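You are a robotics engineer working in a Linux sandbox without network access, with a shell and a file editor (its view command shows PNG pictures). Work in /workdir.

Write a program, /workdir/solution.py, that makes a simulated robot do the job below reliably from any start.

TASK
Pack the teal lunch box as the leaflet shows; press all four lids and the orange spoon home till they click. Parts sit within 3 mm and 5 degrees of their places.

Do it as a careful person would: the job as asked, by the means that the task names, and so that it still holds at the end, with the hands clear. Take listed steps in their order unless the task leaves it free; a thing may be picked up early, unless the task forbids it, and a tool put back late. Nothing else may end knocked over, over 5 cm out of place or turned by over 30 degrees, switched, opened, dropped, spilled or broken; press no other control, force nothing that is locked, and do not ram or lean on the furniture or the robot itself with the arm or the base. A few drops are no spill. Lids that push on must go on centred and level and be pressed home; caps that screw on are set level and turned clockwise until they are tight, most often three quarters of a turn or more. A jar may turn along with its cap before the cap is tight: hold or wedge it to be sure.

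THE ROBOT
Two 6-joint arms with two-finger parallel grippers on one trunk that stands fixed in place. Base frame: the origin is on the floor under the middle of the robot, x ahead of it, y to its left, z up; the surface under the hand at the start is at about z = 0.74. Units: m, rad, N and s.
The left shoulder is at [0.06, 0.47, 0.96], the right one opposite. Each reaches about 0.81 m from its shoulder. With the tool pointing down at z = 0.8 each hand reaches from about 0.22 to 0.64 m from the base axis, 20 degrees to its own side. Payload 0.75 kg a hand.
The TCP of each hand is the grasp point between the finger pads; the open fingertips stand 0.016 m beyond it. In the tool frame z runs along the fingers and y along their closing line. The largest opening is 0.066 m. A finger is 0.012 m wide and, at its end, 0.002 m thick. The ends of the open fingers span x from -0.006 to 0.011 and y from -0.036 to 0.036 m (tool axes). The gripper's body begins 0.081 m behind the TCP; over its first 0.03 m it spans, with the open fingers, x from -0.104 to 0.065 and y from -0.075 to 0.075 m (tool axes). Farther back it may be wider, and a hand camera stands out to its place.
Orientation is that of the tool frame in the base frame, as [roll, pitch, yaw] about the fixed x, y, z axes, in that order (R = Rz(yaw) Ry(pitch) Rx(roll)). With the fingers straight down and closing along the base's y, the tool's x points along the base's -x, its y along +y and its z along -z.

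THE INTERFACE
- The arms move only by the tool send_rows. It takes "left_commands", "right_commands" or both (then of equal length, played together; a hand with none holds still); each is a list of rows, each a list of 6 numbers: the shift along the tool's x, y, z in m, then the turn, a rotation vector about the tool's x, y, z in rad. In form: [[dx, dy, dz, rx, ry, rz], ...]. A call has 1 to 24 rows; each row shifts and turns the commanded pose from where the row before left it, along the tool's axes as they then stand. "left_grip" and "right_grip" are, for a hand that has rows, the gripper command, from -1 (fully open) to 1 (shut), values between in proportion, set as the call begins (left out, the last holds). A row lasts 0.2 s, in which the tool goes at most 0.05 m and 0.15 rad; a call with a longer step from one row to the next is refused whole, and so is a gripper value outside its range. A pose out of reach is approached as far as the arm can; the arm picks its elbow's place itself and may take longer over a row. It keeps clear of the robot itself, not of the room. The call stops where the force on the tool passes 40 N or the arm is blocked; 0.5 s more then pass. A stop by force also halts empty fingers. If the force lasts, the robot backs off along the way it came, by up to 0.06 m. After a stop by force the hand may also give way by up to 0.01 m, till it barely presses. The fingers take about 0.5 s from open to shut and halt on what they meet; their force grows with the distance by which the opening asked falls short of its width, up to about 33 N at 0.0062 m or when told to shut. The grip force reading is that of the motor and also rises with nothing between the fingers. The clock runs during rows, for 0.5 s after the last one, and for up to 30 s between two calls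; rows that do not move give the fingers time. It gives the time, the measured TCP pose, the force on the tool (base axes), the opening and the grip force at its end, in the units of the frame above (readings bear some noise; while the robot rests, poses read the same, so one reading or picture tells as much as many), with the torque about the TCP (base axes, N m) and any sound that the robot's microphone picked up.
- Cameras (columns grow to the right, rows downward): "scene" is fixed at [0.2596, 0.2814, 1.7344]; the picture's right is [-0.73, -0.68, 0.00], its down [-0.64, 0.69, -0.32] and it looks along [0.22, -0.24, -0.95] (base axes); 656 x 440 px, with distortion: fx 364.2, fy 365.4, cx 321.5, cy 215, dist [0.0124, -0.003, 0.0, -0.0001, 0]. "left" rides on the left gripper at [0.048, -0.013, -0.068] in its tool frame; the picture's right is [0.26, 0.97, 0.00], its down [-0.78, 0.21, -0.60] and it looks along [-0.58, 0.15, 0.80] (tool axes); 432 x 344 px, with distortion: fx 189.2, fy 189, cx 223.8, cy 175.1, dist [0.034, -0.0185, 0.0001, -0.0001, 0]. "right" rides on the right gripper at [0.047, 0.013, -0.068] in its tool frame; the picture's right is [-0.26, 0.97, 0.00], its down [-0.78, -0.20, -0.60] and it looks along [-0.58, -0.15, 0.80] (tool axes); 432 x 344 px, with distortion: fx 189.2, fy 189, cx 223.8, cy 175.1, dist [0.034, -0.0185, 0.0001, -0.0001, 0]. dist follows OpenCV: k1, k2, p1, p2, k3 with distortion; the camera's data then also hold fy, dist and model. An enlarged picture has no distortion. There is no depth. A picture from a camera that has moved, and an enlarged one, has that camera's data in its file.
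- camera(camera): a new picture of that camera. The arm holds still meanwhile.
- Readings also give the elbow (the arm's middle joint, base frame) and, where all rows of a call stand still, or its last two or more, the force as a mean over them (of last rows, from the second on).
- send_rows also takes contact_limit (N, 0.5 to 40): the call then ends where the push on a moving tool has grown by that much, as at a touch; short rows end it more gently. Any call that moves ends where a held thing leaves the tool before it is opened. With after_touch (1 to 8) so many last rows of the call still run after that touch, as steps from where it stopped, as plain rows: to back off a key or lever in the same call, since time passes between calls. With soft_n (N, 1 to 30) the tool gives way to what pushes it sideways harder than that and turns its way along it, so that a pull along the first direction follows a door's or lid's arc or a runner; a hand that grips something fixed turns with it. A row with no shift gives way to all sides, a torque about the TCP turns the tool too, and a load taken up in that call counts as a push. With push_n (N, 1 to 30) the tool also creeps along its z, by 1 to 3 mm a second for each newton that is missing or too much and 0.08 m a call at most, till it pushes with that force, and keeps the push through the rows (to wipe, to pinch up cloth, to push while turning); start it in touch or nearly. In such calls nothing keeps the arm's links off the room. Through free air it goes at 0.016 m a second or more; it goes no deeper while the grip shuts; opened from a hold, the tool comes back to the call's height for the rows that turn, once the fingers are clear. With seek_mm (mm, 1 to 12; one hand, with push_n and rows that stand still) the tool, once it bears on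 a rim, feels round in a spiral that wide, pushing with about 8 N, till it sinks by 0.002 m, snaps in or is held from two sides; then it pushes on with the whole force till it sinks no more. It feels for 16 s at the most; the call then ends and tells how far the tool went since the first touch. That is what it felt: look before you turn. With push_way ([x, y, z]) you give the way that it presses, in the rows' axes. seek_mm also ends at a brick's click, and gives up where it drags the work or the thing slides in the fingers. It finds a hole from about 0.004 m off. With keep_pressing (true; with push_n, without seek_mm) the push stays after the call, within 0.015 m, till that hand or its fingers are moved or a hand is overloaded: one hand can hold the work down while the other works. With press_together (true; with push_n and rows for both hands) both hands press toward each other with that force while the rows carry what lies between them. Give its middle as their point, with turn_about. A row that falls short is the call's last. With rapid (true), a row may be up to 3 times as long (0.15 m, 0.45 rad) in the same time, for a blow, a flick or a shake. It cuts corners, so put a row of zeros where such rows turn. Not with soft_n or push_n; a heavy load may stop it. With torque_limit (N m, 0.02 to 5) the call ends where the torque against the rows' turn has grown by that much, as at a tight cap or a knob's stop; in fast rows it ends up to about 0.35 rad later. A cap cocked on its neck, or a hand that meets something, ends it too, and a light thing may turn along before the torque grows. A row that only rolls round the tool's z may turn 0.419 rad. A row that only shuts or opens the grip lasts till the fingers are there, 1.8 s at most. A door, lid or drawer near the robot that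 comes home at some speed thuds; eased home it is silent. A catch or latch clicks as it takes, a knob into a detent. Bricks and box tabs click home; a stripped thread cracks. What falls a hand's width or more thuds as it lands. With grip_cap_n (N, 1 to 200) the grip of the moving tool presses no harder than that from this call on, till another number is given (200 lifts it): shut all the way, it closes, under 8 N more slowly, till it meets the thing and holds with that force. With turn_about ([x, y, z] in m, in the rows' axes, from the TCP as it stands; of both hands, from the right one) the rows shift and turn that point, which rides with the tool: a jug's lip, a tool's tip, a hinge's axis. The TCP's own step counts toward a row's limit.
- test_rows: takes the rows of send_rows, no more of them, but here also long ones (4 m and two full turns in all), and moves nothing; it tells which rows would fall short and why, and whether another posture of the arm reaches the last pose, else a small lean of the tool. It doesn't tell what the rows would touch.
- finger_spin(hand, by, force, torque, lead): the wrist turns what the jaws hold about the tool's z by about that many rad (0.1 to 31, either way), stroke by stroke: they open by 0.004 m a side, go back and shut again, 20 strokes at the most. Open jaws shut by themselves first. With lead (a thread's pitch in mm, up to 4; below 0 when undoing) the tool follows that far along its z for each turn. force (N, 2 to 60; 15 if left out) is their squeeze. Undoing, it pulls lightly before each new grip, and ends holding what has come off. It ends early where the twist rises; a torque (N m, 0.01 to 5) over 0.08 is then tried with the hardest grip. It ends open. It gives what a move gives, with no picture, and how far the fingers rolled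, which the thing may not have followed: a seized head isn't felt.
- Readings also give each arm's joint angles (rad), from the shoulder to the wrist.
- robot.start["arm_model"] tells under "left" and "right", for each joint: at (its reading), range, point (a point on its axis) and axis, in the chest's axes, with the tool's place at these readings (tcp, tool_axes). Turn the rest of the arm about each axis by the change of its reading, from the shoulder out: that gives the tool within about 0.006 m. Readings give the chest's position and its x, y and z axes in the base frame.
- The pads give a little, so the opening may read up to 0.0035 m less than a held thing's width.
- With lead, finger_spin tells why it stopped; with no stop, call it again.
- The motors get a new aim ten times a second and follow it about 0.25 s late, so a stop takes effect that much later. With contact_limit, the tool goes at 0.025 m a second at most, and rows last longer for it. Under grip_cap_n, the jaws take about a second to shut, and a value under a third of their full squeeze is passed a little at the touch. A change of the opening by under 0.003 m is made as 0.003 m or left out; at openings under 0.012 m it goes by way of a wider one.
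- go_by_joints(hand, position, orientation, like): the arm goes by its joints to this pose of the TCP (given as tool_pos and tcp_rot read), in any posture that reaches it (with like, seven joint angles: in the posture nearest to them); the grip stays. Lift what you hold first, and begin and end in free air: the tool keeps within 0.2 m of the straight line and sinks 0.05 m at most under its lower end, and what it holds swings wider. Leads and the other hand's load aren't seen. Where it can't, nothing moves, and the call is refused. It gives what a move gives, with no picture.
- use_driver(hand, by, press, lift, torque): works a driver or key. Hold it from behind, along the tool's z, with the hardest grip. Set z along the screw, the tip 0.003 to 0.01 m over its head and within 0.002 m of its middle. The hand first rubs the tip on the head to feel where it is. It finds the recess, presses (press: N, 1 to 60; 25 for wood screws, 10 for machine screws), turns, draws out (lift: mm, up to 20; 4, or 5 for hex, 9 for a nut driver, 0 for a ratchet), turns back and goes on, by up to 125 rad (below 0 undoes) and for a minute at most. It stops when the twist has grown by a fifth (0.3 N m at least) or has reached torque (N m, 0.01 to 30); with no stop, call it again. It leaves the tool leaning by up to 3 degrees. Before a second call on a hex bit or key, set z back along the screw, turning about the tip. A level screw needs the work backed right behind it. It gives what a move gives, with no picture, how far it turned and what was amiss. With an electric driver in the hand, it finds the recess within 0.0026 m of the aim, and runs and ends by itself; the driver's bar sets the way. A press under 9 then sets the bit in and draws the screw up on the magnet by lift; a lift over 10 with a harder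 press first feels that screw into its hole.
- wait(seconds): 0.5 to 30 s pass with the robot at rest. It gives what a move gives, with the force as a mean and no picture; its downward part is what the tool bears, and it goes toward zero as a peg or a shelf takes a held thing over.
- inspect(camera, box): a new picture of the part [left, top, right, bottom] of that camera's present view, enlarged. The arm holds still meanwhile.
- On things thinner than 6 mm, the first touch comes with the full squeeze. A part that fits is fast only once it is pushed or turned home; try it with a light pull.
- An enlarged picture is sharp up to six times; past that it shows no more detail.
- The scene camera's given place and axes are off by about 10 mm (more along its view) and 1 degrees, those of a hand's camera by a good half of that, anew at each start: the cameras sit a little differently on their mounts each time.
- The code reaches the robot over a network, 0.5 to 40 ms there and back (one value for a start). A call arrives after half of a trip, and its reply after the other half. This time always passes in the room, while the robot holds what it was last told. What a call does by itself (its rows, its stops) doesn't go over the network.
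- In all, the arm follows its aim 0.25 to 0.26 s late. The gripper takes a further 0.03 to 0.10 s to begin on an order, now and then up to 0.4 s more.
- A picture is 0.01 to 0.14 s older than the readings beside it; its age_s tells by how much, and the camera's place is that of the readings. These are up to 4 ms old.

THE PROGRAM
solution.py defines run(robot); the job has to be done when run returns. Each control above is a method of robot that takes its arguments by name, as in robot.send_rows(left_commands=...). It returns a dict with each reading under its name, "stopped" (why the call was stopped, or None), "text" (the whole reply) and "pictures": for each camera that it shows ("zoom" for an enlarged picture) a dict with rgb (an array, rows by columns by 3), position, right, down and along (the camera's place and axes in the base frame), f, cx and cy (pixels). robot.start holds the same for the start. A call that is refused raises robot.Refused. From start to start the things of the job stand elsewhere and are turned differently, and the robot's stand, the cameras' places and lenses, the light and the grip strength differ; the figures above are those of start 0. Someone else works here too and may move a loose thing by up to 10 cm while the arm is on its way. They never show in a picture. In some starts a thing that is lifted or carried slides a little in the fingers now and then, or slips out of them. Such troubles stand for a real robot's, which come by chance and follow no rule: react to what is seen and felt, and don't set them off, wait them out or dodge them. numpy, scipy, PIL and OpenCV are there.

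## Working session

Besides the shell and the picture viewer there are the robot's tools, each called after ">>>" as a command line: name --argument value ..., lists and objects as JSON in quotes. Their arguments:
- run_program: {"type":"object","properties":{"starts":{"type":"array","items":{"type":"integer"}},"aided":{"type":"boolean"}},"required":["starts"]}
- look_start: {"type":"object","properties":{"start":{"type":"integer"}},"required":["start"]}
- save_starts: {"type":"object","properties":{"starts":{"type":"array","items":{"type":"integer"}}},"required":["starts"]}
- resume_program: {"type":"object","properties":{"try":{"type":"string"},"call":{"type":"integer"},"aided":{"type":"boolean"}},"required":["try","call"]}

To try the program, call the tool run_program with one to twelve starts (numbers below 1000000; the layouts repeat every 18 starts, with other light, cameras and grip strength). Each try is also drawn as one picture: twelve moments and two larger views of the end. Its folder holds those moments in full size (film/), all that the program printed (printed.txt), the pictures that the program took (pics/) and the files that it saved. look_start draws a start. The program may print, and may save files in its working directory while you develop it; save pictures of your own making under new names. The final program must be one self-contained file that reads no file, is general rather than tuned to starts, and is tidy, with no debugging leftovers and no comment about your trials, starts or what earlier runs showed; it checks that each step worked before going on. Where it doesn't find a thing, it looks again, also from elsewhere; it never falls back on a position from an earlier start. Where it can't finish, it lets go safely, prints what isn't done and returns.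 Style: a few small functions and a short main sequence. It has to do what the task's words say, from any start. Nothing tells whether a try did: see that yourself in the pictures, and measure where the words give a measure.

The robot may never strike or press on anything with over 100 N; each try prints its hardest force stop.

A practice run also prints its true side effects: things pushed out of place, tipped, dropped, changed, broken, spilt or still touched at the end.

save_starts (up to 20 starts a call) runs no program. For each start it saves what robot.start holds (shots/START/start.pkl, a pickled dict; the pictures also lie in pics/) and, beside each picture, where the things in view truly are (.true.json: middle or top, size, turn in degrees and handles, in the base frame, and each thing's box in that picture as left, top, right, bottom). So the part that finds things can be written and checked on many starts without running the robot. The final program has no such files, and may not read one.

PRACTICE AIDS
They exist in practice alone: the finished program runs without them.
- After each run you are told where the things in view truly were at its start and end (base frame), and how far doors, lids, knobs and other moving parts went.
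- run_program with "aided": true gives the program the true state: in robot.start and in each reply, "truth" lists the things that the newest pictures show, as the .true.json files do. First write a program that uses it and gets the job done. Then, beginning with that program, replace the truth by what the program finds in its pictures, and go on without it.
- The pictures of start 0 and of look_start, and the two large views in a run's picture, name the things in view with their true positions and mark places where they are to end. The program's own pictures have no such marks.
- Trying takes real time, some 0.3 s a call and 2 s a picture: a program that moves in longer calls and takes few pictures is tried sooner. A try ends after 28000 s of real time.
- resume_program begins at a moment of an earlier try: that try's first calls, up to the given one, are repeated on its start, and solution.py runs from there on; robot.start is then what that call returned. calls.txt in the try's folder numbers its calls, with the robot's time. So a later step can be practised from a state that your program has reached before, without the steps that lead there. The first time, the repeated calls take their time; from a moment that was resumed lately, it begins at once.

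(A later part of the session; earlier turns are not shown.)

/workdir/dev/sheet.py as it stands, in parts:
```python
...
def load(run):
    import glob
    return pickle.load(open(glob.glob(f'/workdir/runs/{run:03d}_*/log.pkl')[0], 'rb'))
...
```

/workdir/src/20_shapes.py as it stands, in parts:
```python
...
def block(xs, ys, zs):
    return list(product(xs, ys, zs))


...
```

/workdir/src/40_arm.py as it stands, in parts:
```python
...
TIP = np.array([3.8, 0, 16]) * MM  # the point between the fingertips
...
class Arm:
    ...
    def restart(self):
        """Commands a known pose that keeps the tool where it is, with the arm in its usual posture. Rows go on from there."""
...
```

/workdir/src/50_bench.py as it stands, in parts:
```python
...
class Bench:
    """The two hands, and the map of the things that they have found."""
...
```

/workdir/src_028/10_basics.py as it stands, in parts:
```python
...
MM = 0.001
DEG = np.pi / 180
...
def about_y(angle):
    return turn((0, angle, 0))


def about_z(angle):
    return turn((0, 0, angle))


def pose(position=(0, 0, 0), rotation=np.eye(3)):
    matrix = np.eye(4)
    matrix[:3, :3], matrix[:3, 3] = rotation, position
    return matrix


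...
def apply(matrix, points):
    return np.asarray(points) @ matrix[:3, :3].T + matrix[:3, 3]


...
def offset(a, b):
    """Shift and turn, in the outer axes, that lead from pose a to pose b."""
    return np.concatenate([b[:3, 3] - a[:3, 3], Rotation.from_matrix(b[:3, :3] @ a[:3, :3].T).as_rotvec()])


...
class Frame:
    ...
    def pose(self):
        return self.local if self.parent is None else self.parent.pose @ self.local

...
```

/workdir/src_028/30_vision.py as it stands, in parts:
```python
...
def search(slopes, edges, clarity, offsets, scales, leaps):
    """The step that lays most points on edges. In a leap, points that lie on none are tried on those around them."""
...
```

>>> run_program --starts '[40,34,21,22]' --aided true

```text
start 40: the program ran to its end; ended at 891 s after 491 calls; force stops 0; side effects: lunch short1 is still touched; picture: runs/030_start40/film.png
truly, at the start (base frame, m): teal lunch box middle [0.501, 0.148, 0.769], turned -34.0 degrees; long divider middle [0.498, -0.137, 0.767], turned -89.0 degrees; short divider middle [0.553, -0.076, 0.767], turned -89.0 degrees; short divider middle [0.556, -0.196, 0.767], turned -89.0 degrees; green guacamole pot middle [0.587, 0.34, 0.764], turned -4.0 degrees; red salsa pot middle [0.588, 0.488, 0.764], turned 21.0 degrees; yellow queso pot middle [0.57, 0.41, 0.764], turned 0.0 degrees; foil burrito middle [0.4, 0.455, 0.762], turned -90.0 degrees; foil burrito middle [0.325, 0.455, 0.762], turned -90.0 degrees; blue ice pack middle [0.315, 0.342, 0.766], turned 0.0 degrees; mandarin middle [0.402, 0.342, 0.762], turned 0.0 degrees; green pot lid middle [0.486, 0.41, 0.749], turned 0.0 degrees; red pot lid middle [0.486, 0.334, 0.749], turned 0.0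 degrees; yellow pot lid middle [0.486, 0.486, 0.749], turned 0.0 degrees; lunch box lid middle [0.335, -0.141, 0.757], turned -89.0 degrees; orange spoon middle [0.454, -0.139, 0.749], turned -89.0 degrees
truly, at the end (base frame, m): teal lunch box middle [0.312, 0.128, 0.769], turned -83.0 degrees; long divider middle [0.323, 0.129, 0.767], turned -83.0 degrees; short divider middle [0.548, -0.078, 0.767], turned -89.0 degrees; short divider middle [0.281, 0.117, 0.8], turned -173.0 degrees; green guacamole pot middle [0.587, 0.34, 0.764], turned -4.0 degrees; red salsa pot middle [0.588, 0.488, 0.764], turned 21.0 degrees; yellow queso pot middle [0.57, 0.41, 0.764], turned 0.0 degrees; foil burrito middle [0.4, 0.455, 0.762], turned -90.0 degrees; foil burrito middle [0.325, 0.455, 0.762], turned -90.0 degrees; blue ice pack middle [0.315, 0.342, 0.766], turned 0.0 degrees; mandarin middle [0.402, 0.342, 0.762], turned 0.0 degrees; green pot lid middle [0.486, 0.41, 0.749], turned 0.0 degrees; red pot lid middle [0.486, 0.334, 0.749], turned 0.0 degrees; yellow pot lid middle [0.486, 0.486, 0.749], turned 0.0 degrees; lunch box lid middle [0.329, -0.14, 0.757], turned -89.0 degrees; orange spoon middle [0.448, -0.139, 0.749], turned -89.0 degrees

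start 34: the program ran to its end; ended at 382 s after 215 calls; force stops 0; side effects: none; picture: runs/030_start34/film.png
truly, at the start (base frame, m): teal lunch box middle [0.475, 0.145, 0.769], turned -90.0 degrees; long divider middle [0.522, -0.129, 0.767], turned -91.0 degrees; short divider middle [0.58, -0.07, 0.767], turned -91.0 degrees; short divider middle [0.577, -0.19, 0.767], turned -91.0 degrees; green guacamole pot middle [0.594, 0.323, 0.764], turned 1.0 degrees; red salsa pot middle [0.591, 0.475, 0.764], turned 1.0 degrees; yellow queso pot middle [0.592, 0.399, 0.764], turned 1.0 degrees; foil burrito middle [0.422, 0.441, 0.762], turned -89.0 degrees; foil burrito middle [0.347, 0.44, 0.762], turned -89.0 degrees; blue ice pack middle [0.339, 0.327, 0.766], turned 1.0 degrees; mandarin middle [0.426, 0.328, 0.762], turned 1.0 degrees; green pot lid middle [0.508, 0.398, 0.749], turned 1.0 degrees; red pot lid middle [0.51, 0.322, 0.749], turned 1.0 degrees; yellow pot lid middle [0.507, 0.474, 0.749], turned 1.0 degrees; lunch box lid middle [0.359, -0.125, 0.757], turned -91.0 degrees; orange spoon middle [0.478, -0.128, 0.749], turned -91.0 degrees
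truly, at the end (base frame, m): teal lunch box middle [0.365, 0.145, 0.769], turned -80.0 degrees; long divider middle [0.375, 0.146, 0.767], turned -80.0 degrees; short divider middle [0.34, 0.102, 0.767], turned -170.0 degrees; short divider middle [0.334, 0.133, 0.767], turned -170.0 degrees; green guacamole pot middle [0.594, 0.323, 0.764], turned 1.0 degrees; red salsa pot middle [0.591, 0.475, 0.764], turned 1.0 degrees; yellow queso pot middle [0.592, 0.399, 0.764], turned 1.0 degrees; foil burrito middle [0.422, 0.441, 0.762], turned -89.0 degrees; foil burrito middle [0.347, 0.44, 0.762], turned -89.0 degrees; blue ice pack middle [0.339, 0.327, 0.766], turned 1.0 degrees; mandarin middle [0.426, 0.328, 0.762], turned 1.0 degrees; green pot lid middle [0.508, 0.398, 0.749], turned 1.0 degrees; red pot lid middle [0.51, 0.322, 0.749], turned 1.0 degrees; yellow pot lid middle [0.507, 0.474, 0.749], turned 1.0 degrees; lunch box lid middle [0.356, -0.125, 0.757], turned -92.0 degrees; orange spoon middle [0.475, -0.128, 0.749], turned -92.0 degrees

start 21: the program ran to its end; ended at 577 s after 280 calls; force stops 0; side effects: none; picture: runs/030_start21/film.png
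truly, at the start (base frame, m): teal lunch box middle [0.532, 0.136, 0.769], turned -93.0 degrees; long divider middle [0.57, -0.142, 0.767], turned -87.0 degrees; short divider middle [0.624, -0.079, 0.767], turned -87.0 degrees; short divider middle [0.63, -0.199, 0.767], turned -87.0 degrees; green guacamole pot middle [0.624, 0.324, 0.764], turned -1.0 degrees; red salsa pot middle [0.626, 0.475, 0.764], turned -1.0 degrees; yellow queso pot middle [0.625, 0.4, 0.764], turned -1.0 degrees; foil burrito middle [0.455, 0.447, 0.762], turned -91.0 degrees; foil burrito middle [0.38, 0.448, 0.762], turned -91.0 degrees; blue ice pack middle [0.36, 0.32, 0.766], turned -150.0 degrees; mandarin middle [0.456, 0.334, 0.762], turned -1.0 degrees; green pot lid middle [0.541, 0.401, 0.749], turned -1.0 degrees; red pot lid middle [0.54, 0.325, 0.749], turned -1.0 degrees; yellow pot lid middle [0.542, 0.477, 0.749], turned -1.0 degrees; lunch box lid middle [0.408, -0.15, 0.757], turned -87.0 degrees; orange spoon middle [0.526, -0.144, 0.749], turned -87.0 degrees
truly, at the end (base frame, m): teal lunch box middle [0.389, 0.115, 0.769], turned -79.0 degrees; long divider middle [0.4, 0.117, 0.767], turned -79.0 degrees; short divider middle [0.364, 0.072, 0.767], turned -169.0 degrees; short divider middle [0.359, 0.103, 0.767], turned -169.0 degrees; green guacamole pot middle [0.624, 0.324, 0.764], turned -1.0 degrees; red salsa pot middle [0.626, 0.475, 0.764], turned -1.0 degrees; yellow queso pot middle [0.625, 0.4, 0.764], turned -1.0 degrees; foil burrito middle [0.455, 0.447, 0.762], turned -91.0 degrees; foil burrito middle [0.38, 0.448, 0.762], turned -91.0 degrees; blue ice pack middle [0.36, 0.32, 0.766], turned -150.0 degrees; mandarin middle [0.456,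 0.334, 0.762], turned -1.0 degrees; green pot lid middle [0.541, 0.401, 0.749], turned -1.0 degrees; red pot lid middle [0.54, 0.325, 0.749], turned -1.0 degrees; yellow pot lid middle [0.542, 0.477, 0.749], turned -1.0 degrees; lunch box lid middle [0.393, -0.151, 0.757], turned -88.0 degrees; orange spoon middle [0.512, -0.148, 0.749], turned -88.0 degrees

start 22: the program ran to its end; ended at 835 s after 466 calls; force stops 0; side effects: lunch short1 is still touched; picture: runs/030_start22/film.png
truly, at the start (base frame, m): teal lunch box middle [0.501, 0.148, 0.769], turned -34.0 degrees; long divider middle [0.498, -0.137, 0.767], turned -89.0 degrees; short divider middle [0.553, -0.076, 0.767], turned -89.0 degrees; short divider middle [0.556, -0.196, 0.767], turned -89.0 degrees; green guacamole pot middle [0.587, 0.34, 0.764], turned -4.0 degrees; red salsa pot middle [0.588, 0.488, 0.764], turned 21.0 degrees; yellow queso pot middle [0.57, 0.41, 0.764], turned 0.0 degrees; foil burrito middle [0.4, 0.455, 0.762], turned -90.0 degrees; foil burrito middle [0.325, 0.455, 0.762], turned -90.0 degrees; blue ice pack middle [0.315, 0.342, 0.766], turned 0.0 degrees; mandarin middle [0.402, 0.342, 0.762], turned 0.0 degrees; green pot lid middle [0.486, 0.41, 0.749], turned 0.0 degrees; red pot lid middle [0.486, 0.334, 0.749], turned 0.0 degrees; yellow pot lid middle [0.486, 0.486, 0.749], turned 0.0 degrees; lunch box lid middle [0.335, -0.141, 0.757], turned -89.0 degrees; orange spoon middle [0.454, -0.139, 0.749], turned -89.0 degrees
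truly, at the end (base frame, m): teal lunch box middle [0.317, 0.13, 0.769], turned -83.0 degrees; long divider middle [0.328, 0.13, 0.767], turned -83.0 degrees; short divider middle [0.549, -0.078, 0.767], turned -89.0 degrees; short divider middle [0.286, 0.119, 0.795], turned -173.0 degrees; green guacamole pot middle [0.587, 0.34, 0.764], turned -4.0 degrees; red salsa pot middle [0.588, 0.488, 0.764], turned 21.0 degrees; yellow queso pot middle [0.57, 0.41, 0.764], turned 0.0 degrees; foil burrito middle [0.4, 0.455, 0.762], turned -90.0 degrees; foil burrito middle [0.325, 0.455, 0.762], turned -90.0 degrees; blue ice pack middle [0.315, 0.342, 0.766], turned 0.0 degrees; mandarin middle [0.402, 0.342, 0.762], turned 0.0 degrees; green pot lid middle [0.486, 0.41, 0.749], turned 0.0 degrees; red pot lid middle [0.486, 0.334, 0.749], turned 0.0 degrees; yellow pot lid middle [0.486, 0.486, 0.749], turned 0.0 degrees; lunch box lid middle [0.33, -0.141, 0.757], turned -89.0 degrees; orange spoon middle [0.449, -0.139, 0.749], turned -89.0 degrees
```

```bash
cd /workdir && ./tr 030; ./lg 030_start22 20 260 -v | grep -v "swoop travel" | cut -c1-170
```

```text
== 030_start21 [281 576 608] 170 short divider|the fingers did not get down to the short divider; 194 short divider|the fingers did not get down to the short divider; 225 short divider|the fingers did not get down to the short divider; 
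== 030_start22 [467 835 1168] 122 short divider|out of reach; 141 short divider|out of reach; 160 short divider|out of reach; 214 short divider|did not go down on to its seat; 239 short divider|out of reach; 259 short divider|did not go down on to its seat; 283 short divider|out of reach; 341 short divider|out of reach; 372 short divider|out of reach; 393 short divider|out of reach; 413 short divider|out of reach; 467 short divider|out of reach; [467 835 1168] Traceback (most recent call last):|; 
== 030_start34 [216 382 454] 
== 030_start40 [492 891 1246] 127 short divider|out of reach; 148 short divider|out of reach; 171 short divider|out of reach; 207 short divider|the fingers did not get down to the short divider; 255 short divider|out of reach; 274 short divider|did not go down on to its seat; 306 short divider|out of reach; 366 short divider|out of reach; 389 short divider|out of reach; 409 short divider|out of reach; 436 short divider|out of reach; 492 short divider|out of reach; [492 891 1246] Traceback (most recent call last):|; 
20 grip r 65.9 -> 66.1 0.1
22 look r [8.1 -1.9 -0.8 1.8 2.5 3.8] tealunbox:.86/53
22 look r [0 0 0 0 0.1 0] tealunbox:.88/52
22 look r [-0.1 0 -0.1 0 0.1 0.1] tealunbox:.89/51
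22 seek -> True cpu 4.4
23 look l [0 -0.2 -1.7 0.1 0.2 0.1] tealunbox:.92/182
24 look r [0 0.1 0.1 0 -0.2 0] tealunbox:.74/95
24 choose_stand -> (array([496.7 , 140.1]), -34, ('left', '[-35 -77.5 48] [0 0 0]', array([328.7 , 116.1]), -82)) cpu 1.9
26 look r [2.6 -5.2 -0.3 0.1 -0.1 0.9] tealunbox:.77/180
27 grip l 65.9 -> 66.1 0.1
29 look l [0.7 -6.8 2.6 0.3 0.4 1.8] tealunbox:.66/57
31 swoop 2 [2.5 -1.2 0.3 -0.8 -0.9 -0.3] dq [-2.5 -4.5 -5.1]
32 swoop 1 [0 0.2 0.6 -0.6 -0.8 -0.4] dq [-2.7 -6.6 -5.5]
33 look l [0.2 1.1 -0.9 -0.1 -0.4 -0.1] tealunbox:.81/33
34 grip l 20 -> 20.6 0.1
36 lower True [0.2 0.2 -0.5 -0.2 -0.7 -0.5]
37 grip l 0 -> 2.4 30.2
42 grip l 13 -> 13.6 0.1
44 find_again teal lunch box
47 look s [0.3 0.1 2.3 0 0 0]
47 look s [0 -0.1 0.3 0 0 0] tealunbox:.78/96
47 seek -> True cpu 1.7
47 fetch long divider
47 choose_grip -> ('[65 0 31.9] [-24 0 180]', '[-24 0 180]') cpu 0.1
48 grip r 65.9 -> 66.1 0.1
50 look r [2.2 2 2 2.7 0 1.4] tealunbox:.62/19 londiv:.68/37
52 swoop 2 [1.4 0.9 0.6 0.1 -1.1 -0.1] dq [-7.1 -4.5 7.8]
53 look r [-0.1 -0.6 -0.5 -0.3 0.1 0.1] tealunbox:.52/16 londiv:.73/62
54 grip r 20 -> 20.6 0
56 lower True [-0.3 0.6 0.7 -0.6 -0.6 -0.4]
57 grip r 0 -> 1.8 29.8
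58 deliver long divider
58 choose_seat -> (0, np.float64(0)) cpu 0
61 look l [-2.5 -3.5 5.5 -0.2 0.1 0.2] r [2.1 1.2 -1.9 0.5 0.4 0.2] tealunbox:.71/170 londiv:.86/115
61 in hand [-41.6 -0.3 69.4] [179.6 23.9 0.1] in box [0.2 11 89.2 -0.8 2.2 0.2] true [0.3 8.1 84] yaw 0 tilt [2] map-true [0.8 1.2 -0.7]
61 choose_seat -> (0, np.float64(0)) cpu 0
63 swoop 2 [0 0.1 0 0.4 -0.5 -0.3] dq [-5.2 -1.7 4.5]
65 look l [0 -0.2 0.1 0 -0.1 0] r [0 0.1 -0.4 -0.1 0.2 0.1] tealunbox:.72/223 londiv:.86/129
65 in hand [-41 -0.3 68.8] [179.8 24.4 0.2] in box [3 12 67.5 0.4 -2.2 -0.1] true [1.4 8.9 62] yaw 0 tilt [2] map-true [0.7 0.9 -0.4]
67 swoop 2 [0.6 -0.7 0.3 0.8 -0.4 -0.3] dq [4.8 -13.3 -5.8]
69 swoop 2 [-0.3 0 0.9 0.6 -0.1 0] dq [6.7 0.8 -6.9]
71 look l [0 -0.1 0.3 0 0 0] r [0.1 0.1 -0.1 0 0.1 0] tealunbox:.71/224 londiv:.85/128
71 in hand [-40.8 -0.4 69] [179.9 24.4 0.3] in box [1.9 12.3 66 0.2 -1.3 -0.1] true [0.4 9.1 61] yaw 0 tilt [1] map-true [1 1.2 -1]
73 lower True [3 -1.4 2.6 0.5 0 -0.2]
74 wriggle [3.5 0.4 0.6 -0.1 0.4 -0.3]
80 lower True [-1.7 -0.2 1 -0.2 0 0]
82 look l [0 -0.2 -0.2 -0.1 0 0] r [0.2 0.2 0.4 0 -0.4 -0.5] tealunbox:.62/199 londiv:.89/83
82 in hand [-42.9 -0.8 69.7] [-179.7 24.5 0.7] in box [-0.8 13.4 4.4 0.5 -0.4 -0.8] true [-0.4 10.2 0] yaw 0 tilt [1] map-true [-0.6 1 -1.6]
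84 grip r 13 -> 14 0.1
87 grip r 65.9 -> 66.1 0.1
89 look l [-0.2 -0.5 0 0.1 -0.1 -0.1] r [-0.7 -1.1 1 -0.4 0.4 0.2] tealunbox:.69/274 londiv:.92/75
89 END long divider [2.1 0 0] done true [-0.4 10.2 -2] yaw 0 tilt [0] map-true [-1.4 1.4 0.4]
89 choose_stand -> (array([323.1, 122.4]), -82, None) cpu 1.5
89 fetch short divider
89 choose_grip -> ('[-16 0 33.3] [-43 0 0]', '[-43 0 0]') cpu 0.2
90 grip r 65.9 -> 66.1 0.1
92 look r [0.7 -1.6 0.3 0.3 -1.4 -0.8] shodiv:.85/30 shodiv:.63/23
94 swoop 2 [-1.5 1.1 -0.3 0.4 -0.8 0] dq [9.3 -5.5 -10.5]
95 look r [-1.3 2 -2.4 0.2 -0.2 -0.3] shodiv:.77/57 shodiv:.26/15
97 swoop 2 [0.4 0.2 0.2 0.1 -1.1 -0.1] dq [3.2 -8.5 -7]
98 grip r 20 -> 20.3 0.1
100 lower True [0.1 0.8 0.7 0.1 -0.3 0.2]
101 grip r 0 -> 1.8 29.9
102 deliver short divider
102 choose_seat -> (0, np.float64(5.3)) cpu 0
105 look l [0.2 -0.2 0.2 -0.1 0.1 0.1] r [-0.3 0.7 -0.9 -4.7 2.4 -1.4] tealunbox:.68/240 shodiv:.92/91 shodiv:.21/20
105 in hand [14.4 0.6 53.7] [-178.5 -43.3 178.1] in box [11.4 -34.7 80 -7.2 -0.9 89.9] true [11.1 -32.1 72] yaw -91 tilt [0, 6] map-true [-1.8 -1 2]
105 choose_seat -> (0, np.float64(6.6)) cpu 0
107 swoop 2 [-0.1 1.5 1.3 1.2 -0.3 -0.1] dq [-5.6 -6.6 5]
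109 look l [-0.1 0.3 0.5 0 0 0] r [1.2 -2.4 -1.3 -0.1 -0.7 -0.3] tealunbox:.76/242 shodiv:.91/92 shodiv:.17/14
109 in hand [14 0.7 54.2] [-178.2 -43.1 177.8] in box [7.4 -28.2 64 1.9 -0.1 90] true [6.6 -28.4 57] yaw -91 tilt [0, 2] map-true [1.2 -0.3 1.1]
111 swoop 2 [-0.7 -1.3 -0.2 0.5 0.1 -0.1] dq [1.2 -3.9 -0.1]
112 swoop 1 [-1.9 0.8 -0.1 0.7 0.1 0] dq [3.4 -4.2 -1.9]
113 swoop 1 [0.6 -0.3 -0.4 0.6 0.1 -0.5] dq [4.1 4.9 -3]
115 look l [0 0.1 -0.1 0 0 0] r [-0.1 -0.1 -0.1 0 0.1 0.1] tealunbox:.74/213 shodiv:.90/92 shodiv:.22/14
115 in hand [14.1 0.7 53.9] [-178.2 -43.1 177.7] in box [6 -30.3 59.9 0.3 0.5 89.6] true [5.3 -30.2 53] yaw -92 tilt [0, 1] map-true [0.9 0 1]
117 lower True [0.8 -2.5 0.6 -0.4 0.3 0.1]
118 wriggle [-1.1 2.1 1.9 -0.4 0.4 0.4]
121 !! {'right hand out of reach, approached as far as the arm can': "row 2 (row 2: the arm would meet the robot's body; short by 0 m and 0 rad)"} []
122 TROUBLE short divider: the right arm fell short: out of reach
124 deliver short divider
124 choose_seat -> (0, np.float64(6.6)) cpu 0
127 look l [0.1 0 0 0 0 0] r [-0.3 0.3 0 0.1 0 0.1] tealunbox:.71/234 shodiv:.93/91 shodiv:.17/25
127 in hand [14.1 0.9 54.1] [-178.2 -42.9 177.6] in box [11.4 -28.4 84.9 -0.6 -0.9 90.1] true [10.8 -28 78] yaw -91 tilt [0, 1] map-true [0.2 -0.4 1]
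127 choose_seat -> (0, np.float64(7.8)) cpu 0
130 swoop 3 [-0.8 -0.9 0.5 0.6 -0.3 -0.3] dq [-2.6 5.1 -0.6]
132 look l [-0.1 0.1 -0.1 0 0 0] r [0.8 -0.3 -0.1 -0.1 0 0] tealunbox:.76/217 shodiv:.91/92 shodiv:.11/14
132 in hand [14.1 0.8 53.8] [-178.2 -43 177.6] in box [7.2 -30.8 64.3 0.5 0.1 89.7] true [7.3 -30.5 57] yaw -92 tilt [0, 1] map-true [0 -0.3 1.4]
133 swoop 1 [-0.3 0.2 -0.1 0.6 -0.3 -0.4] dq [-4.2 5.6 1.9]
135 look l [0.1 0 0 0 0 0] r [-0.1 0.1 -0.2 0 0 0] tealunbox:.74/212 shodiv:.89/93 shodiv:.22/14
135 in hand [14.2 0.7 53.7] [-178.3 -43 177.6] in box [5.5 -30.9 60 0.7 0 89.6] true [5.3 -30.2 53] yaw -92 tilt [0, 1] map-true [0.3 -0.9 1.1]
137 lower True [1.1 -2.6 -3.1 -0.6 -0.1 -0.1]
138 wriggle [-0.7 0.4 -0.6 -1 -0.1 -0.3]
140 !! {'right hand out of reach, approached as far as the arm can': "row 5 (row 5: the arm would meet the robot's body; short by 0 m and 0 rad)"} []
141 TROUBLE short divider: the right arm fell short: out of reach
143 deliver short divider
143 choose_seat -> (0, np.float64(6.5)) cpu 0
146 look l [0.1 0 -0.1 0 0 0] r [-0.4 0.3 0.4 0 0 0.1] tealunbox:.72/231 shodiv:.91/92 shodiv:.14/25
146 in hand [14.1 0.9 54.1] [-178.1 -42.9 177.5] in box [7.6 -27.3 86.6 -0.2 -0.5 90.2] true [7.3 -27.3 80] yaw -90 tilt [0, 0] map-true [0.1 -0.1 0.7]
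146 choose_seat -> (0, np.float64(6.2)) cpu 0
148 swoop 2 [-0.5 -0.2 0.8 1.1 -0.4 -0.1] dq [-8.4 -9.3 10]
150 look l [0 0 0 0 0.1 0] r [0.1 -0.1 0 0 0 -0.1] tealunbox:.76/231 shodiv:.91/93 shodiv:.17/14
150 in hand [14.1 0.8 53.9] [-178.2 -43 177.5] in box [5.9 -30.7 64.8 1.1 0.4 89.8] true [5.9 -30.1 58] yaw -91 tilt [0, 1] map-true [0.5 -0.8 0.9]
151 swoop 1 [-1.2 -0.8 -0.2 0.7 -0.1 -0.2] dq [-3 -6 8.1]
152 swoop 1 [-0.1 0.4 0.1 0.8 -0.1 -0.2] dq [-1.8 -3.4 4]
154 look l [-0.1 0.1 0 0 0 0] r [0.3 -0.2 -0.2 0 0 0] tealunbox:.74/211 shodiv:.91/92 shodiv:.21/15
154 in hand [14.2 0.7 53.7] [-178.3 -43 177.6] in box [5.7 -30.1 60.2 0.7 0.5 89.7] true [5.9 -30.1 53] yaw -91 tilt [0, 1] map-true [0.1 -0.1 1.3]
156 lower True [0.9 -2.4 -1.6 -0.3 0 -0.3]
157 wriggle [-0.6 -0.3 0.4 -0.7 0 -0.3]
159 !! {'right hand out of reach, approached as far as the arm can': "row 2 (row 2: the arm would meet the robot's body; short by 0 m and 0 rad)"} []
160 TROUBLE short divider: the right arm fell short: out of reach
162 put_back short divider
162 deliver short divider
162 choose_seat -> (0, np.float64(0)) cpu 0
165 look l [0.1 -0.1 0.2 0 0 0] r [-0.2 1.1 1.2 -0.4 0 0] tealunbox:.65/116 shodiv:.72/32 shodiv:.68/67
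165 in hand [14.8 1 53.8] [-178.3 -42.7 177.6] in box [352.9 178.9 86 0.5 -1.1 173.8] true [351.4 179.8 77] yaw -7 tilt [0, 1] map-true [1.5 -1.2 3]
165 choose_seat -> (0, np.float64(0)) cpu 0
167 swoop 2 [0.1 0 0.2 0.4 -1.5 -0.1] dq [6.4 -6.1 -7.8]
169 look l [0.1 -0.1 0.2 0 0 0] r [-1 1.1 -4.5 0 0.6 0] tealunbox:.67/93 shodiv:.82/68 shodiv:.66/52
169 in hand [14.9 0.9 53.2] [-178.3 -42.7 178.1] in box [353.2 179.8 21.9 1.3 -2.5 172.7] true [353.7 181.5 17] yaw -8 tilt [0, 2] map-true [-0.2 -2.4 -1]
170 swoop 1 [0.2 0.6 0.3 0.6 -1.1 -0.3] dq [5.6 0.4 2.6]
172 look l [-0.1 -0.1 0.1 0 0 0] r [0.2 0.1 -0.1 0 0.1 -0.1] tealunbox:.68/94 shodiv:.76/68 shodiv:.62/57
172 in hand [14.7 0.8 52.8] [-178.3 -42.6 178.4] in box [352.7 182 26.5 1.6 -2.9 172.6] true [353 183.7 21] yaw -8 tilt [0, 2] map-true [0.1 -2.4 -0.4]
175 lower True [0.9 0.6 1.8 0.5 0.7 -0.8]
177 look l [0 -0.1 0.1 0 0 0.1] r [-0.3 0.6 -0.3 0.2 0 -0.3] tealunbox:.67/90 shodiv:.69/66 shodiv:.64/49
177 in hand [14.7 0.6 52.6] [-178.5 -43.2 178.4] in box [351.5 181.8 4 0.7 -0.8 172.2] true [353 183.7 -1] yaw -8 tilt [0, 1] map-true [-1.4 -2.1 -0.9]
179 grip r 13 -> 14 0.1
181 choose_stand -> (array([319.4, 121.9]), -82, None) cpu 1.5
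181 fetch short divider
181 choose_grip -> ('[-16 0 33.3] [-43 0 0]', '[-43 0 0]') cpu 0.2
182 grip r 65.9 -> 66.1 0
184 look r [-0.9 1.1 -1.4 0.5 -0.3 0.2] shodiv:.83/25 shodiv:.70/29
186 swoop 2 [-0.7 2.1 1.4 0.4 -1.2 0.1] dq [9.9 -8.1 -12.3]
188 swoop 2 [1.5 -0.4 0.3 0 -0.8 -0.2] dq [-4 -3.1 6.2]
189 look r [0.3 -1.4 1.9 -0.1 -0.3 0] shodiv:.82/41 shodiv:.40/16
191 swoop 2 [1.9 0.1 0 0.5 -1 0.4] dq [4.7 5.5 -10.9]
192 grip r 20 -> 20.3 0
193 lower True [0.6 -0.8 1.2 0.3 -0.2 0]
194 grip r 0 -> 1.8 30.1
195 deliver short divider
195 choose_seat -> (0, np.float64(7.1)) cpu 0
198 look l [0.1 0 -0.2 -0.1 -0.1 0.1] r [0.6 -0.1 0.1 0 -0.1 -0.1] tealunbox:.69/235 shodiv:.92/94 shodiv:.19/23
198 in hand [14.9 0.8 53.9] [-178.4 -44 178] in box [10.3 -30.1 83.8 -0.8 -0.1 91.8] true [10 -29.7 77] yaw -88 tilt [0, 1] map-true [0.1 -0.3 0.8]
198 choose_seat -> (0, np.float64(8.1)) cpu 0
200 swoop 2 [-1 -2 1.7 1 -0.3 -0.3] dq [-6.8 -6 13]
202 look l [0 0 0 0 0 0] r [0 0 0 -0.1 0 -0.1] tealunbox:.75/245 shodiv:.93/93 shodiv:.19/17
202 in hand [15 0.8 53.8] [-178.2 -44.1 177.7] in box [7.5 -31.7 65.5 0.9 0.5 89.7] true [7.7 -31.4 59] yaw -91 tilt [0, 1] map-true [0.2 -0.5 0.6]
204 swoop 2 [1.3 -0.6 -1.9 0.4 -0.3 0] dq [-5 -5.3 -0.8]
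205 swoop 1 [-0.2 -0.7 -0.3 0.3 -0.4 -0.1] dq [-5.2 1.9 -1.2]
207 look l [0 0.1 -0.1 0 0 0] r [0.1 -0.1 -0.2 0 0.1 0] tealunbox:.71/213 shodiv:.90/93 shodiv:.17/14
207 in hand [14.8 0.7 53.8] [-178.2 -44 177.7] in box [6.5 -30.6 59.9 0.4 -0.1 89.9] true [6.7 -31.2 53] yaw -91 tilt [0, 1] map-true [-0.1 0.5 1]
209 lower True [1.2 -1.3 -1.3 -0.5 -0.2 0.4]
210 wriggle [-1.2 1.4 0 -0.8 -0.1 0.7]
212 lower False [0.6 2.9 21.5 0.3 0.3 0]
214 look l [-0.1 -0.1 0.1 0 0 0] r [0 0.1 0.1 0 0 -0.2] tealunbox:.80/196 shodiv:.87/65
214 in hand [14.9 0.2 54] [-178.7 -44.2 177.7] in box [6 -31.8 32.2 -0.4 0.2 90.3] true [5.6 -32.1 25] yaw -90 tilt [0, 1] map-true [0.3 0.5 1.3]
214 TROUBLE short divider: the short divider did not go down on to its seat
216 deliver short divider
216 choose_seat -> (0, np.float64(8.3)) cpu 0
219 look l [0 0 -0.2 0 0 0] r [-0.2 0 0.2 0 -0.1 0.3] tealunbox:.73/228 shodiv:.90/95 shodiv:.15/30
219 in hand [15 0.8 54] [-178.3 -43.9 177.6] in box [5.4 -30 92.2 0.7 -0.3 90.7] true [5.9 -30.1 85] yaw -90 tilt [0, 1] map-true [-0.4 -0.1 1.3]
219 choose_seat -> (0, np.float64(7.9)) cpu 0
221 swoop 2 [-3.5 2.9 4.2 1.5 0.2 0.1] dq [4.6 -5.4 0.7]
223 swoop 2 [0.9 0.7 1.7 1.3 0 -0.5] dq [1.6 -1.1 2.9]
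225 look l [0.1 -0.1 -0.1 0 0 0] r [0.1 -0.2 -0.1 0 0 0] tealunbox:.77/239 shodiv:.93/93 shodiv:.10/17
225 in hand [14.8 0.8 54] [-178.1 -43.9 177.6] in box [5.1 -29.2 65.5 1.2 1 89.5] true [6 -29.1 58] yaw -91 tilt [0, 2] map-true [-0.4 -0.1 1.6]
226 swoop 1 [-0.5 2 0.5 1.3 0.2 -0.1] dq [3.9 -11.6 3.6]
229 swoop 3 [0 0.9 -0.9 1 0.3 -0.3] dq [5.4 -7.5 2.5]
230 swoop 1 [0.1 0.4 1.9 1.1 0.1 -0.3] dq [2.6 -6.3 3.8]
232 look l [0 0 0.1 0 0 0] r [0.1 0.1 0.1 0.1 0 0] tealunbox:.76/222 shodiv:.90/93 shodiv:.19/17
232 in hand [14.9 0.8 53.9] [-178.1 -44 177.6] in box [5 -30.3 62.4 0.8 1 89.7] true [5.9 -30.1 55] yaw -91 tilt [0, 2] map-true [-0.3 -0.1 1.5]
234 lower True [0.9 -2.3 -0.9 -0.3 0.3 -0.3]
235 wriggle [-0.2 0.8 1.5 -0.3 0.1 -0.2]
238 !! {'right hand out of reach, approached as far as the arm can': "row 2 (row 2: the arm would meet the robot's body; short by 0 m and 0 rad)"} []
239 TROUBLE short divider: the right arm fell short: out of reach
241 deliver short divider
241 choose_seat -> (0, np.float64(8.2)) cpu 0
244 look l [0.1 0 0 0 -0.1 0] r [-0.3 0.1 -0.2 -0.1 0 0.1] tealunbox:.72/230 shodiv:.93/93 shodiv:.14/25
244 in hand [14.9 0.8 54.1] [-178 -43.9 177.6] in box [6.9 -29.5 88.8 0.1 -0.3 90.4] true [7 -29.3 82] yaw -91 tilt [0, 0] map-true [-0.1 -0.4 0.9]
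244 choose_seat -> (0, np.float64(7.8)) cpu 0
246 swoop 2 [-0.2 1 0.6 1.2 -0.3 -0.2] dq [-5.9 -6.3 8]
248 look l [-0.1 0 0.1 0 0 0] r [0.5 -0.3 0.3 0 -0.1 -0.1] tealunbox:.77/239 shodiv:.90/93 shodiv:.23/18
248 in hand [14.9 0.8 53.9] [-178.1 -44 177.6] in box [5.1 -29.9 64.8 1.1 0.6 89.7] true [5.9 -30.1 58] yaw -91 tilt [0, 1] map-true [-0.4 0.1 0.9]
249 swoop 1 [-1.7 0.1 0.5 0.6 -0.3 -0.1] dq [-4.9 -1.1 3.7]
250 swoop 1 [-0.4 0.4 -1.1 0.6 -0.3 -0.1] dq [-4.7 -1.6 1.8]
252 look l [0 0 0 0 0 0] r [0.1 0 -0.6 0 0.1 0] tealunbox:.76/208 shodiv:.91/93 shodiv:.15/16
252 in hand [14.9 0.7 53.8] [-178.2 -44.1 177.7] in box [5.4 -30.8 58.6 0.5 0.3 89.7] true [5.7 -31.1 52] yaw -91 tilt [0, 1] map-true [-0.1 0.3 0.7]
254 lower True [1.4 -2.2 0 -0.2 0 -0.3]
255 wriggle [-0.7 1.2 0.7 -0.5 -0.1 0]
257 lower False [0.7 3.5 21.8 0.4 0.1 -0.2]
259 look l [-0.2 -0.1 0 0 0 0] r [0.1 0.1 0.5 -0.1 0 -0.1] tealunbox:.83/197 shodiv:.86/65 shodiv:.07/10
259 in hand [15 0.3 54] [-178.8 -44.2 177.7] in box [5.9 -31.8 32.7 -0.2 0.1 90.3] true [6.2 -32 26] yaw -90 tilt [0, 1] map-true [-0.3 0.3 0.8]
259 TROUBLE short divider: the short divider did not go down on to its seat
```

```bash
cd /workdir && cat > dev/e23.py <<'EOF'

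def main(R):
    b = Bench(R); out = []
    for h in b.hands:
        h.restart()
        for y, z, lean, heading, flip in list(product((0.0, 0.12), (0.78,), (24, 35, 43, 51), (0, 25, 50), (0,))) + list(product((0.06,), (0.76, 0.80, 0.83), (35, 51), (10,), (0,))) + list(product((0.0,), (0.78,), (-12, 0, 12), (0, 90), (0,))):
            a = h.sign * heading * DEG; rot = about_z(a) @ about_y(np.pi - lean * DEG)
            cmd, rows, tools = h.command, [], []
            for x in 0.375 - 0.01 * np.arange(24):
                t = pose(np.array([x, h.sign * y, z]) - rot @ TIP, rot); step = offset(cmd, t)
                rows.append((step.reshape(2, 3) @ cmd[:3, :3]).ravel().tolist()); cmd = t; tools.append(t)
            try: r = R.r.test_rows(**{h.side + '_commands': rows}); txt = r['text']
            except Exception as e: txt = 'EXC ' + str(e)
            out.append((h.side, y, z, lean, heading, tools, txt))
    pickle.dump(out, open('probe.pkl', 'wb'))
EOF
./mk dev/e23.py
```

```text
(no output)
```

>>> run_program --starts '[22]' --aided true

```text
start 22: the program ran to its end; ended at 2 s after 74 calls; force stops 0; side effects: none; picture: runs/031_start22/film.png
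truly, at the start (base frame, m): teal lunch box middle [0.501, 0.148, 0.769], turned -34.0 degrees; long divider middle [0.498, -0.137, 0.767], turned -89.0 degrees; short divider middle [0.553, -0.076, 0.767], turned -89.0 degrees; short divider middle [0.556, -0.196, 0.767], turned -89.0 degrees; green guacamole pot middle [0.587, 0.34, 0.764], turned -4.0 degrees; red salsa pot middle [0.588, 0.488, 0.764], turned 21.0 degrees; yellow queso pot middle [0.57, 0.41, 0.764], turned 0.0 degrees; foil burrito middle [0.4, 0.455, 0.762], turned -90.0 degrees; foil burrito middle [0.325, 0.455, 0.762], turned -90.0 degrees; blue ice pack middle [0.315, 0.342, 0.766], turned 0.0 degrees; mandarin middle [0.402, 0.342, 0.762], turned 0.0 degrees; green pot lid middle [0.486, 0.41, 0.749], turned 0.0 degrees; red pot lid middle [0.486, 0.334, 0.749], turned 0.0 degrees; yellow pot lid middle [0.486, 0.486, 0.749], turned 0.0 degrees; lunch box lid middle [0.335, -0.141, 0.757], turned -89.0 degrees; orange spoon middle [0.454, -0.139, 0.749], turned -89.0 degrees
truly, at the end (base frame, m): teal lunch box middle [0.501, 0.148, 0.769], turned -34.0 degrees; long divider middle [0.498, -0.137, 0.767], turned -89.0 degrees; short divider middle [0.553, -0.076, 0.767], turned -89.0 degrees; short divider middle [0.556, -0.196, 0.767], turned -89.0 degrees; green guacamole pot middle [0.587, 0.34, 0.764], turned -4.0 degrees; red salsa pot middle [0.588, 0.488, 0.764], turned 21.0 degrees; yellow queso pot middle [0.57, 0.41, 0.764], turned 0.0 degrees; foil burrito middle [0.4, 0.455, 0.762], turned -90.0 degrees; foil burrito middle [0.325, 0.455, 0.762], turned -90.0 degrees; blue ice pack middle [0.315, 0.342, 0.766], turned 0.0 degrees; mandarin middle [0.402, 0.342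, 0.762], turned 0.0 degrees; green pot lid middle [0.486, 0.41, 0.749], turned 0.0 degrees; red pot lid middle [0.486, 0.334, 0.749], turned 0.0 degrees; yellow pot lid middle [0.486, 0.486, 0.749], turned 0.0 degrees; lunch box lid middle [0.335, -0.141, 0.757], turned -89.0 degrees; orange spoon middle [0.454, -0.139, 0.749], turned -89.0 degrees
```

```bash
cd /workdir && tail -3 runs/031_start22/log.txt; ./p <<'EOF'
import pickle
for o in pickle.load(open('/workdir/runs/031_start22/probe.pkl','rb'))[36:48]: print(o[:5], o[6][:600].replace('\n',' / '))
EOF
```

```text
[3 2 45] cpu 0.748873003
('right', 0.0, 0.78, 24, 0) right hand would fall short: row 17, 18, 19, 20, 21, 22, 23, 24 (row 17: the arm would meet the robot's body; short by 0.012 m and 0.0 rad; no clear posture reaches the last pose from here)
('right', 0.0, 0.78, 24, 25) right hand would fall short: row 14, 15, 16, 17, 18, 19, 20, 21, 22, 23, 24 (row 14: the arm would meet the robot's body; short by 0.004 m and 0.0 rad; no clear posture reaches the last pose from here)
('right', 0.0, 0.78, 24, 50) right hand would fall short: row 14, 15, 16, 17, 18, 19, 20, 21, 22, 23, 24 (row 14: the arm would meet the robot's body; short by 0.011 m and 0.0 rad; no clear posture reaches the last pose from here)
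('right', 0.0, 0.78, 35, 0) right hand would fall short: row 11, 12, 13, 14, 15, 16, 17, 18, 19, 20, 21, 22, 23, 24 (row 11: the arm would meet the robot's body; short by 0.009 m and 0.0 rad; no clear posture reaches the last pose from here)
('right', 0.0, 0.78, 35, 25) right hand would fall short: row 11, 12, 13, 14, 15, 16, 17, 18, 19, 20, 21, 22, 23, 24 (row 11: the arm would meet the robot's body; short by 0.007 m and 0.0 rad; no clear posture reaches the last pose from here)
('right', 0.0, 0.78, 35, 50) right hand would fall short: row 13, 14, 15, 16, 17, 18, 19, 20, 21, 22, 23, 24 (row 13: the arm would meet the robot's body; short by 0.01 m and 0.0 rad; no clear posture reaches the last pose from here)
('right', 0.0, 0.78, 43, 0) right hand would fall short: row 10, 11, 12, 13, 14, 15, 16, 17, 18, 19, 20, 21, 22, 23, 24 (row 10: the arm would meet the robot's body; short by 0.005 m and 0.0 rad; no clear posture reaches the last pose from here)
('right', 0.0, 0.78, 43, 25) right hand would fall short: row 11, 12, 13, 14, 15, 16, 17, 18, 19, 20, 21, 22, 23, 24 (row 11: the arm would meet the robot's body; short by 0.012 m and 0.0 rad; no clear posture reaches the last pose from here)
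('right', 0.0, 0.78, 43, 50) right hand would fall short: row 12, 13, 14, 15, 16, 17, 18, 19, 20, 21, 22, 23, 24 (row 12: the arm would meet the robot's body; short by 0.005 m and 0.0 rad; no clear posture reaches the last pose from here)
('right', 0.0, 0.78, 51, 0) right hand would fall short: row 10, 11, 12, 13, 14, 15, 16, 17, 18, 19, 20, 21, 22, 23, 24 (row 10: the arm would meet the robot's body; short by 0.009 m and 0.0 rad; no clear posture reaches the last pose from here)
('right', 0.0, 0.78, 51, 25) right hand would fall short: row 10, 11, 12, 13, 14, 15, 16, 17, 18, 19, 20, 21, 22, 23, 24 (row 10: the arm would meet the robot's body; short by 0.007 m and 0.0 rad; no clear posture reaches the last pose from here)
('right', 0.0, 0.78, 51, 50) right hand would fall short: row 1, 10, 11, 12, 13, 14, 15, 16, 17, 18, 19, 20, 21, 22, 23, 24 (row 1: the arm can't take that pose from this posture; short by 0.026 m and 0.175 rad; no clear posture reaches the last pose from here)
```

```bash
cd /workdir && ./p <<'EOF'
from w import *
import re
corners = np.array(block((-104, 65), (-75, 75), (-111, -81))) * MM
for side,y,z,lean,heading,tools,txt in pickle.load(open('/workdir/runs/031_start22/probe.pkl','rb')):
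    m = re.search(r'short: row ([\d, ]+) \(row (\d+): (.*?); short by ([\d.]+)', txt)
    if not m: print(side, y, z, lean, heading, 'free'); continue
    rows = [int(r) for r in m[1].split(',')]; k = 24
    while k - 1 in rows: k -= 1
    t = tools[k - 1]; sb = float(m[4]) if int(m[2]) == k else np.nan
    P = apply(t, corners); w = apply(t, (0, 0, -0.2))
    print(side[0], y, z, lean, heading, 'tip x %.3f' % apply(t, TIP)[0], sb, m[3][-12:], 'corner', P[P[:, 0].argmin()].round(3).tolist(), 'low', apply(t, (-0.104, 0, -0.1)).round(3).tolist())
EOF
```

```text
l 0.0 0.78 24 0 tip x 0.215 nan he other arm corner [0.107, -0.075, 0.871] low [0.266, 0.0, 0.93]
l 0.0 0.78 24 25 tip x 0.235 0.013 robot's body corner [0.106, -0.023, 0.871] low [0.281, -0.022, 0.93]
l 0.0 0.78 24 50 tip x 0.245 0.011 robot's body corner [0.118, 0.034, 0.871] low [0.278, -0.039, 0.93]
l 0.0 0.78 35 0 tip x 0.275 0.01 robot's body corner [0.152, -0.075, 0.849] low [0.297, 0.0, 0.937]
l 0.0 0.78 35 25 tip x 0.275 0.007 robot's body corner [0.132, -0.016, 0.849] low [0.295, -0.009, 0.937]
l 0.0 0.78 35 50 tip x 0.255 0.008 robot's body corner [0.118, 0.046, 0.849] low [0.269, -0.017, 0.937]
l 0.0 0.78 43 0 tip x 0.285 0.006 robot's body corner [0.154, -0.075, 0.831] low [0.285, 0.0, 0.938]
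l 0.0 0.78 43 25 tip x 0.275 0.012 robot's body corner [0.124, -0.012, 0.831] low [0.275, 0.0, 0.938]
l 0.0 0.78 43 50 tip x 0.265 0.005 robot's body corner [0.123, 0.052, 0.831] low [0.265, 0.0, 0.938]
l 0.0 0.78 51 0 tip x 0.285 0.01 robot's body corner [0.148, -0.075, 0.812] low [0.263, 0.0, 0.937]
l 0.0 0.78 51 25 tip x 0.285 0.006 robot's body corner [0.129, -0.01, 0.812] low [0.265, 0.009, 0.937]
l 0.0 0.78 51 50 tip x 0.285 0.005 robot's body corner [0.139, 0.057, 0.812] low [0.271, 0.017, 0.937]
l 0.12 0.78 24 0 tip x 0.375 0.205 he other arm corner [0.267, -0.195, 0.871] low [0.426, -0.12, 0.93]
l 0.12 0.78 24 25 tip x 0.375 0.185 he other arm corner [0.246, -0.143, 0.871] low [0.421, -0.142, 0.93]
l 0.12 0.78 24 50 tip x 0.375 0.16 he other arm corner [0.248, -0.086, 0.871] low [0.408, -0.159, 0.93]
l 0.12 0.78 35 0 tip x 0.375 0.185 he other arm corner [0.252, -0.195, 0.849] low [0.397, -0.12, 0.937]
l 0.12 0.78 35 25 tip x 0.375 0.154 he other arm corner [0.232, -0.136, 0.849] low [0.395, -0.129, 0.937]
l 0.12 0.78 35 50 tip x 0.255 nan he other arm corner [0.118, -0.074, 0.849] low [0.269, -0.137, 0.937]
l 0.12 0.78 43 0 tip x 0.285 nan he shoulder) corner [0.154, -0.195, 0.831] low [0.285, -0.12, 0.938]
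l 0.12 0.78 43 25 tip x 0.275 0.012 robot's body corner [0.124, -0.132, 0.831] low [0.275, -0.12, 0.938]
l 0.12 0.78 43 50 tip x 0.265 0.005 robot's body corner [0.123, -0.068, 0.831] low [0.265, -0.12, 0.938]
l 0.12 0.78 51 0 tip x 0.375 0.02 he shoulder) corner [0.238, -0.195, 0.812] low [0.353, -0.12, 0.937]
l 0.12 0.78 51 25 tip x 0.285 0.006 robot's body corner [0.129, -0.13, 0.812] low [0.265, -0.111, 0.937]
l 0.12 0.78 51 50 tip x 0.285 0.005 robot's body corner [0.139, -0.063, 0.812] low [0.271, -0.103, 0.937]
l 0.06 0.76 35 10 tip x 0.275 0.011 robot's body corner [0.141, -0.113, 0.829] low [0.296, -0.064, 0.917]
l 0.06 0.76 51 10 tip x 0.315 0.009 robot's body corner [0.167, -0.11, 0.792] low [0.293, -0.056, 0.917]
l 0.06 0.8 35 10 tip x 0.235 0.004 robot's body corner [0.101, -0.113, 0.869] low [0.256, -0.064, 0.957]
l 0.06 0.8 51 10 tip x 0.285 0.01 robot's body corner [0.137, -0.11, 0.832] low [0.263, -0.056, 0.957]
l 0.06 0.83 35 10 tip x 0.185 nan he other arm corner [0.051, -0.113, 0.899] low [0.206, -0.064, 0.987]
l 0.06 0.83 51 10 tip x 0.195 0.009 robot's body corner [0.047, -0.11, 0.862] low [0.173, -0.056, 0.987]
l 0.0 0.78 -12 0 tip x 0.355 0.004 he other arm corner [0.315, -0.075, 0.888] low [0.485, 0.0, 0.871]
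l 0.0 0.78 -12 90 tip x 0.375 0.115 he other arm corner [0.3, -0.132, 0.882] low [0.375, -0.13, 0.871]
l 0.0 0.78 0 0 tip x 0.375 0.072 he other arm corner [0.314, -0.075, 0.907] low [0.483, 0.0, 0.896]
l 0.0 0.78 0 90 tip x 0.375 0.073 he other arm corner [0.3, -0.108, 0.907] low [0.375, -0.108, 0.896]
l 0.0 0.78 12 0 tip x 0.375 0.052 he other arm corner [0.289, -0.075, 0.892] low [0.456, 0.0, 0.916]
l 0.0 0.78 12 90 tip x 0.225 0.011 robot's body corner [0.15, -0.079, 0.927] low [0.225, -0.081, 0.916]
r 0.0 0.78 24 0 tip x 0.215 0.012 robot's body corner [0.107, -0.075, 0.871] low [0.266, 0.0, 0.93]
r 0.0 0.78 24 25 tip x 0.245 0.004 robot's body corner [0.116, 0.023, 0.871] low [0.291, 0.022, 0.93]
r 0.0 0.78 24 50 tip x 0.245 0.011 robot's body corner [0.118, -0.034, 0.871] low [0.278, 0.039, 0.93]
r 0.0 0.78 35 0 tip x 0.275 0.009 robot's body corner [0.152, -0.075, 0.849] low [0.297, 0.0, 0.937]
r 0.0 0.78 35 25 tip x 0.275 0.007 robot's body corner [0.132, 0.016, 0.849] low [0.295, 0.009, 0.937]
r 0.0 0.78 35 50 tip x 0.255 0.01 robot's body corner [0.118, -0.046, 0.849] low [0.269, 0.017, 0.937]
r 0.0 0.78 43 0 tip x 0.285 0.005 robot's body corner [0.154, -0.075, 0.831] low [0.285, 0.0, 0.938]
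r 0.0 0.78 43 25 tip x 0.275 0.012 robot's body corner [0.124, 0.012, 0.831] low [0.275, -0.0, 0.938]
r 0.0 0.78 43 50 tip x 0.265 0.005 robot's body corner [0.123, -0.052, 0.831] low [0.265, -0.0, 0.938]
r 0.0 0.78 51 0 tip x 0.285 0.009 robot's body corner [0.148, -0.075, 0.812] low [0.263, 0.0, 0.937]
r 0.0 0.78 51 25 tip x 0.285 0.007 robot's body corner [0.129, 0.01, 0.812] low [0.265, -0.009, 0.937]
r 0.0 0.78 51 50 tip x 0.285 nan this posture corner [0.139, -0.057, 0.812] low [0.271, -0.017, 0.937]
r 0.12 0.78 24 0 tip x 0.215 nan he shoulder) corner [0.107, 0.045, 0.871] low [0.266, 0.12, 0.93]
r 0.12 0.78 24 25 tip x 0.245 0.004 robot's body corner [0.116, 0.143, 0.871] low [0.291, 0.142, 0.93]
r 0.12 0.78 24 50 tip x 0.245 0.011 robot's body corner [0.118, 0.086, 0.871] low [0.278, 0.159, 0.93]
r 0.12 0.78 35 0 tip x 0.275 nan he shoulder) corner [0.152, 0.045, 0.849] low [0.297, 0.12, 0.937]
r 0.12 0.78 35 25 tip x 0.275 0.007 robot's body corner [0.132, 0.136, 0.849] low [0.295, 0.129, 0.937]
r 0.12 0.78 35 50 tip x 0.255 0.01 robot's body corner [0.118, 0.074, 0.849] low [0.269, 0.137, 0.937]
r 0.12 0.78 43 0 tip x 0.285 nan he shoulder) corner [0.154, 0.045, 0.831] low [0.285, 0.12, 0.938]
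r 0.12 0.78 43 25 tip x 0.275 0.012 robot's body corner [0.124, 0.132, 0.831] low [0.275, 0.12, 0.938]
r 0.12 0.78 43 50 tip x 0.265 0.005 robot's body corner [0.123, 0.068, 0.831] low [0.265, 0.12, 0.938]
r 0.12 0.78 51 0 tip x 0.375 0.02 he shoulder) corner [0.238, 0.045, 0.812] low [0.353, 0.12, 0.937]
r 0.12 0.78 51 25 tip x 0.285 0.007 robot's body corner [0.129, 0.13, 0.812] low [0.265, 0.111, 0.937]
r 0.12 0.78 51 50 tip x 0.285 0.006 robot's body corner [0.139, 0.063, 0.812] low [0.271, 0.103, 0.937]
r 0.06 0.76 35 10 tip x 0.275 0.01 robot's body corner [0.141, 0.113, 0.829] low [0.296, 0.064, 0.917]
r 0.06 0.76 51 10 tip x 0.315 0.01 robot's body corner [0.167, 0.11, 0.792] low [0.293, 0.056, 0.917]
r 0.06 0.8 35 10 tip x 0.235 0.004 robot's body corner [0.101, 0.113, 0.869] low [0.256, 0.064, 0.957]
r 0.06 0.8 51 10 tip x 0.285 0.009 robot's body corner [0.137, 0.11, 0.832] low [0.263, 0.056, 0.957]
r 0.06 0.83 35 10 tip x 0.185 0.013 robot's body corner [0.051, 0.113, 0.899] low [0.206, 0.064, 0.987]
r 0.06 0.83 51 10 tip x 0.195 0.01 robot's body corner [0.047, 0.11, 0.862] low [0.173, 0.056, 0.987]
r 0.0 0.78 -12 0 tip x 0.175 0.01 robot's body corner [0.135, -0.075, 0.888] low [0.305, 0.0, 0.871]
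r 0.0 0.78 -12 90 tip x 0.225 nan he shoulder) corner [0.15, 0.132, 0.882] low [0.225, 0.13, 0.871]
r 0.0 0.78 0 0 tip x 0.185 0.011 robot's body corner [0.124, -0.075, 0.907] low [0.293, 0.0, 0.896]
r 0.0 0.78 0 90 tip x 0.225 0.011 robot's body corner [0.15, 0.108, 0.907] low [0.225, 0.108, 0.896]
r 0.0 0.78 12 0 tip x 0.205 0.007 robot's body corner [0.119, -0.075, 0.892] low [0.286, 0.0, 0.916]
r 0.0 0.78 12 90 tip x 0.225 0.011 robot's body corner [0.15, 0.079, 0.927] low [0.225, 0.081, 0.916]
```

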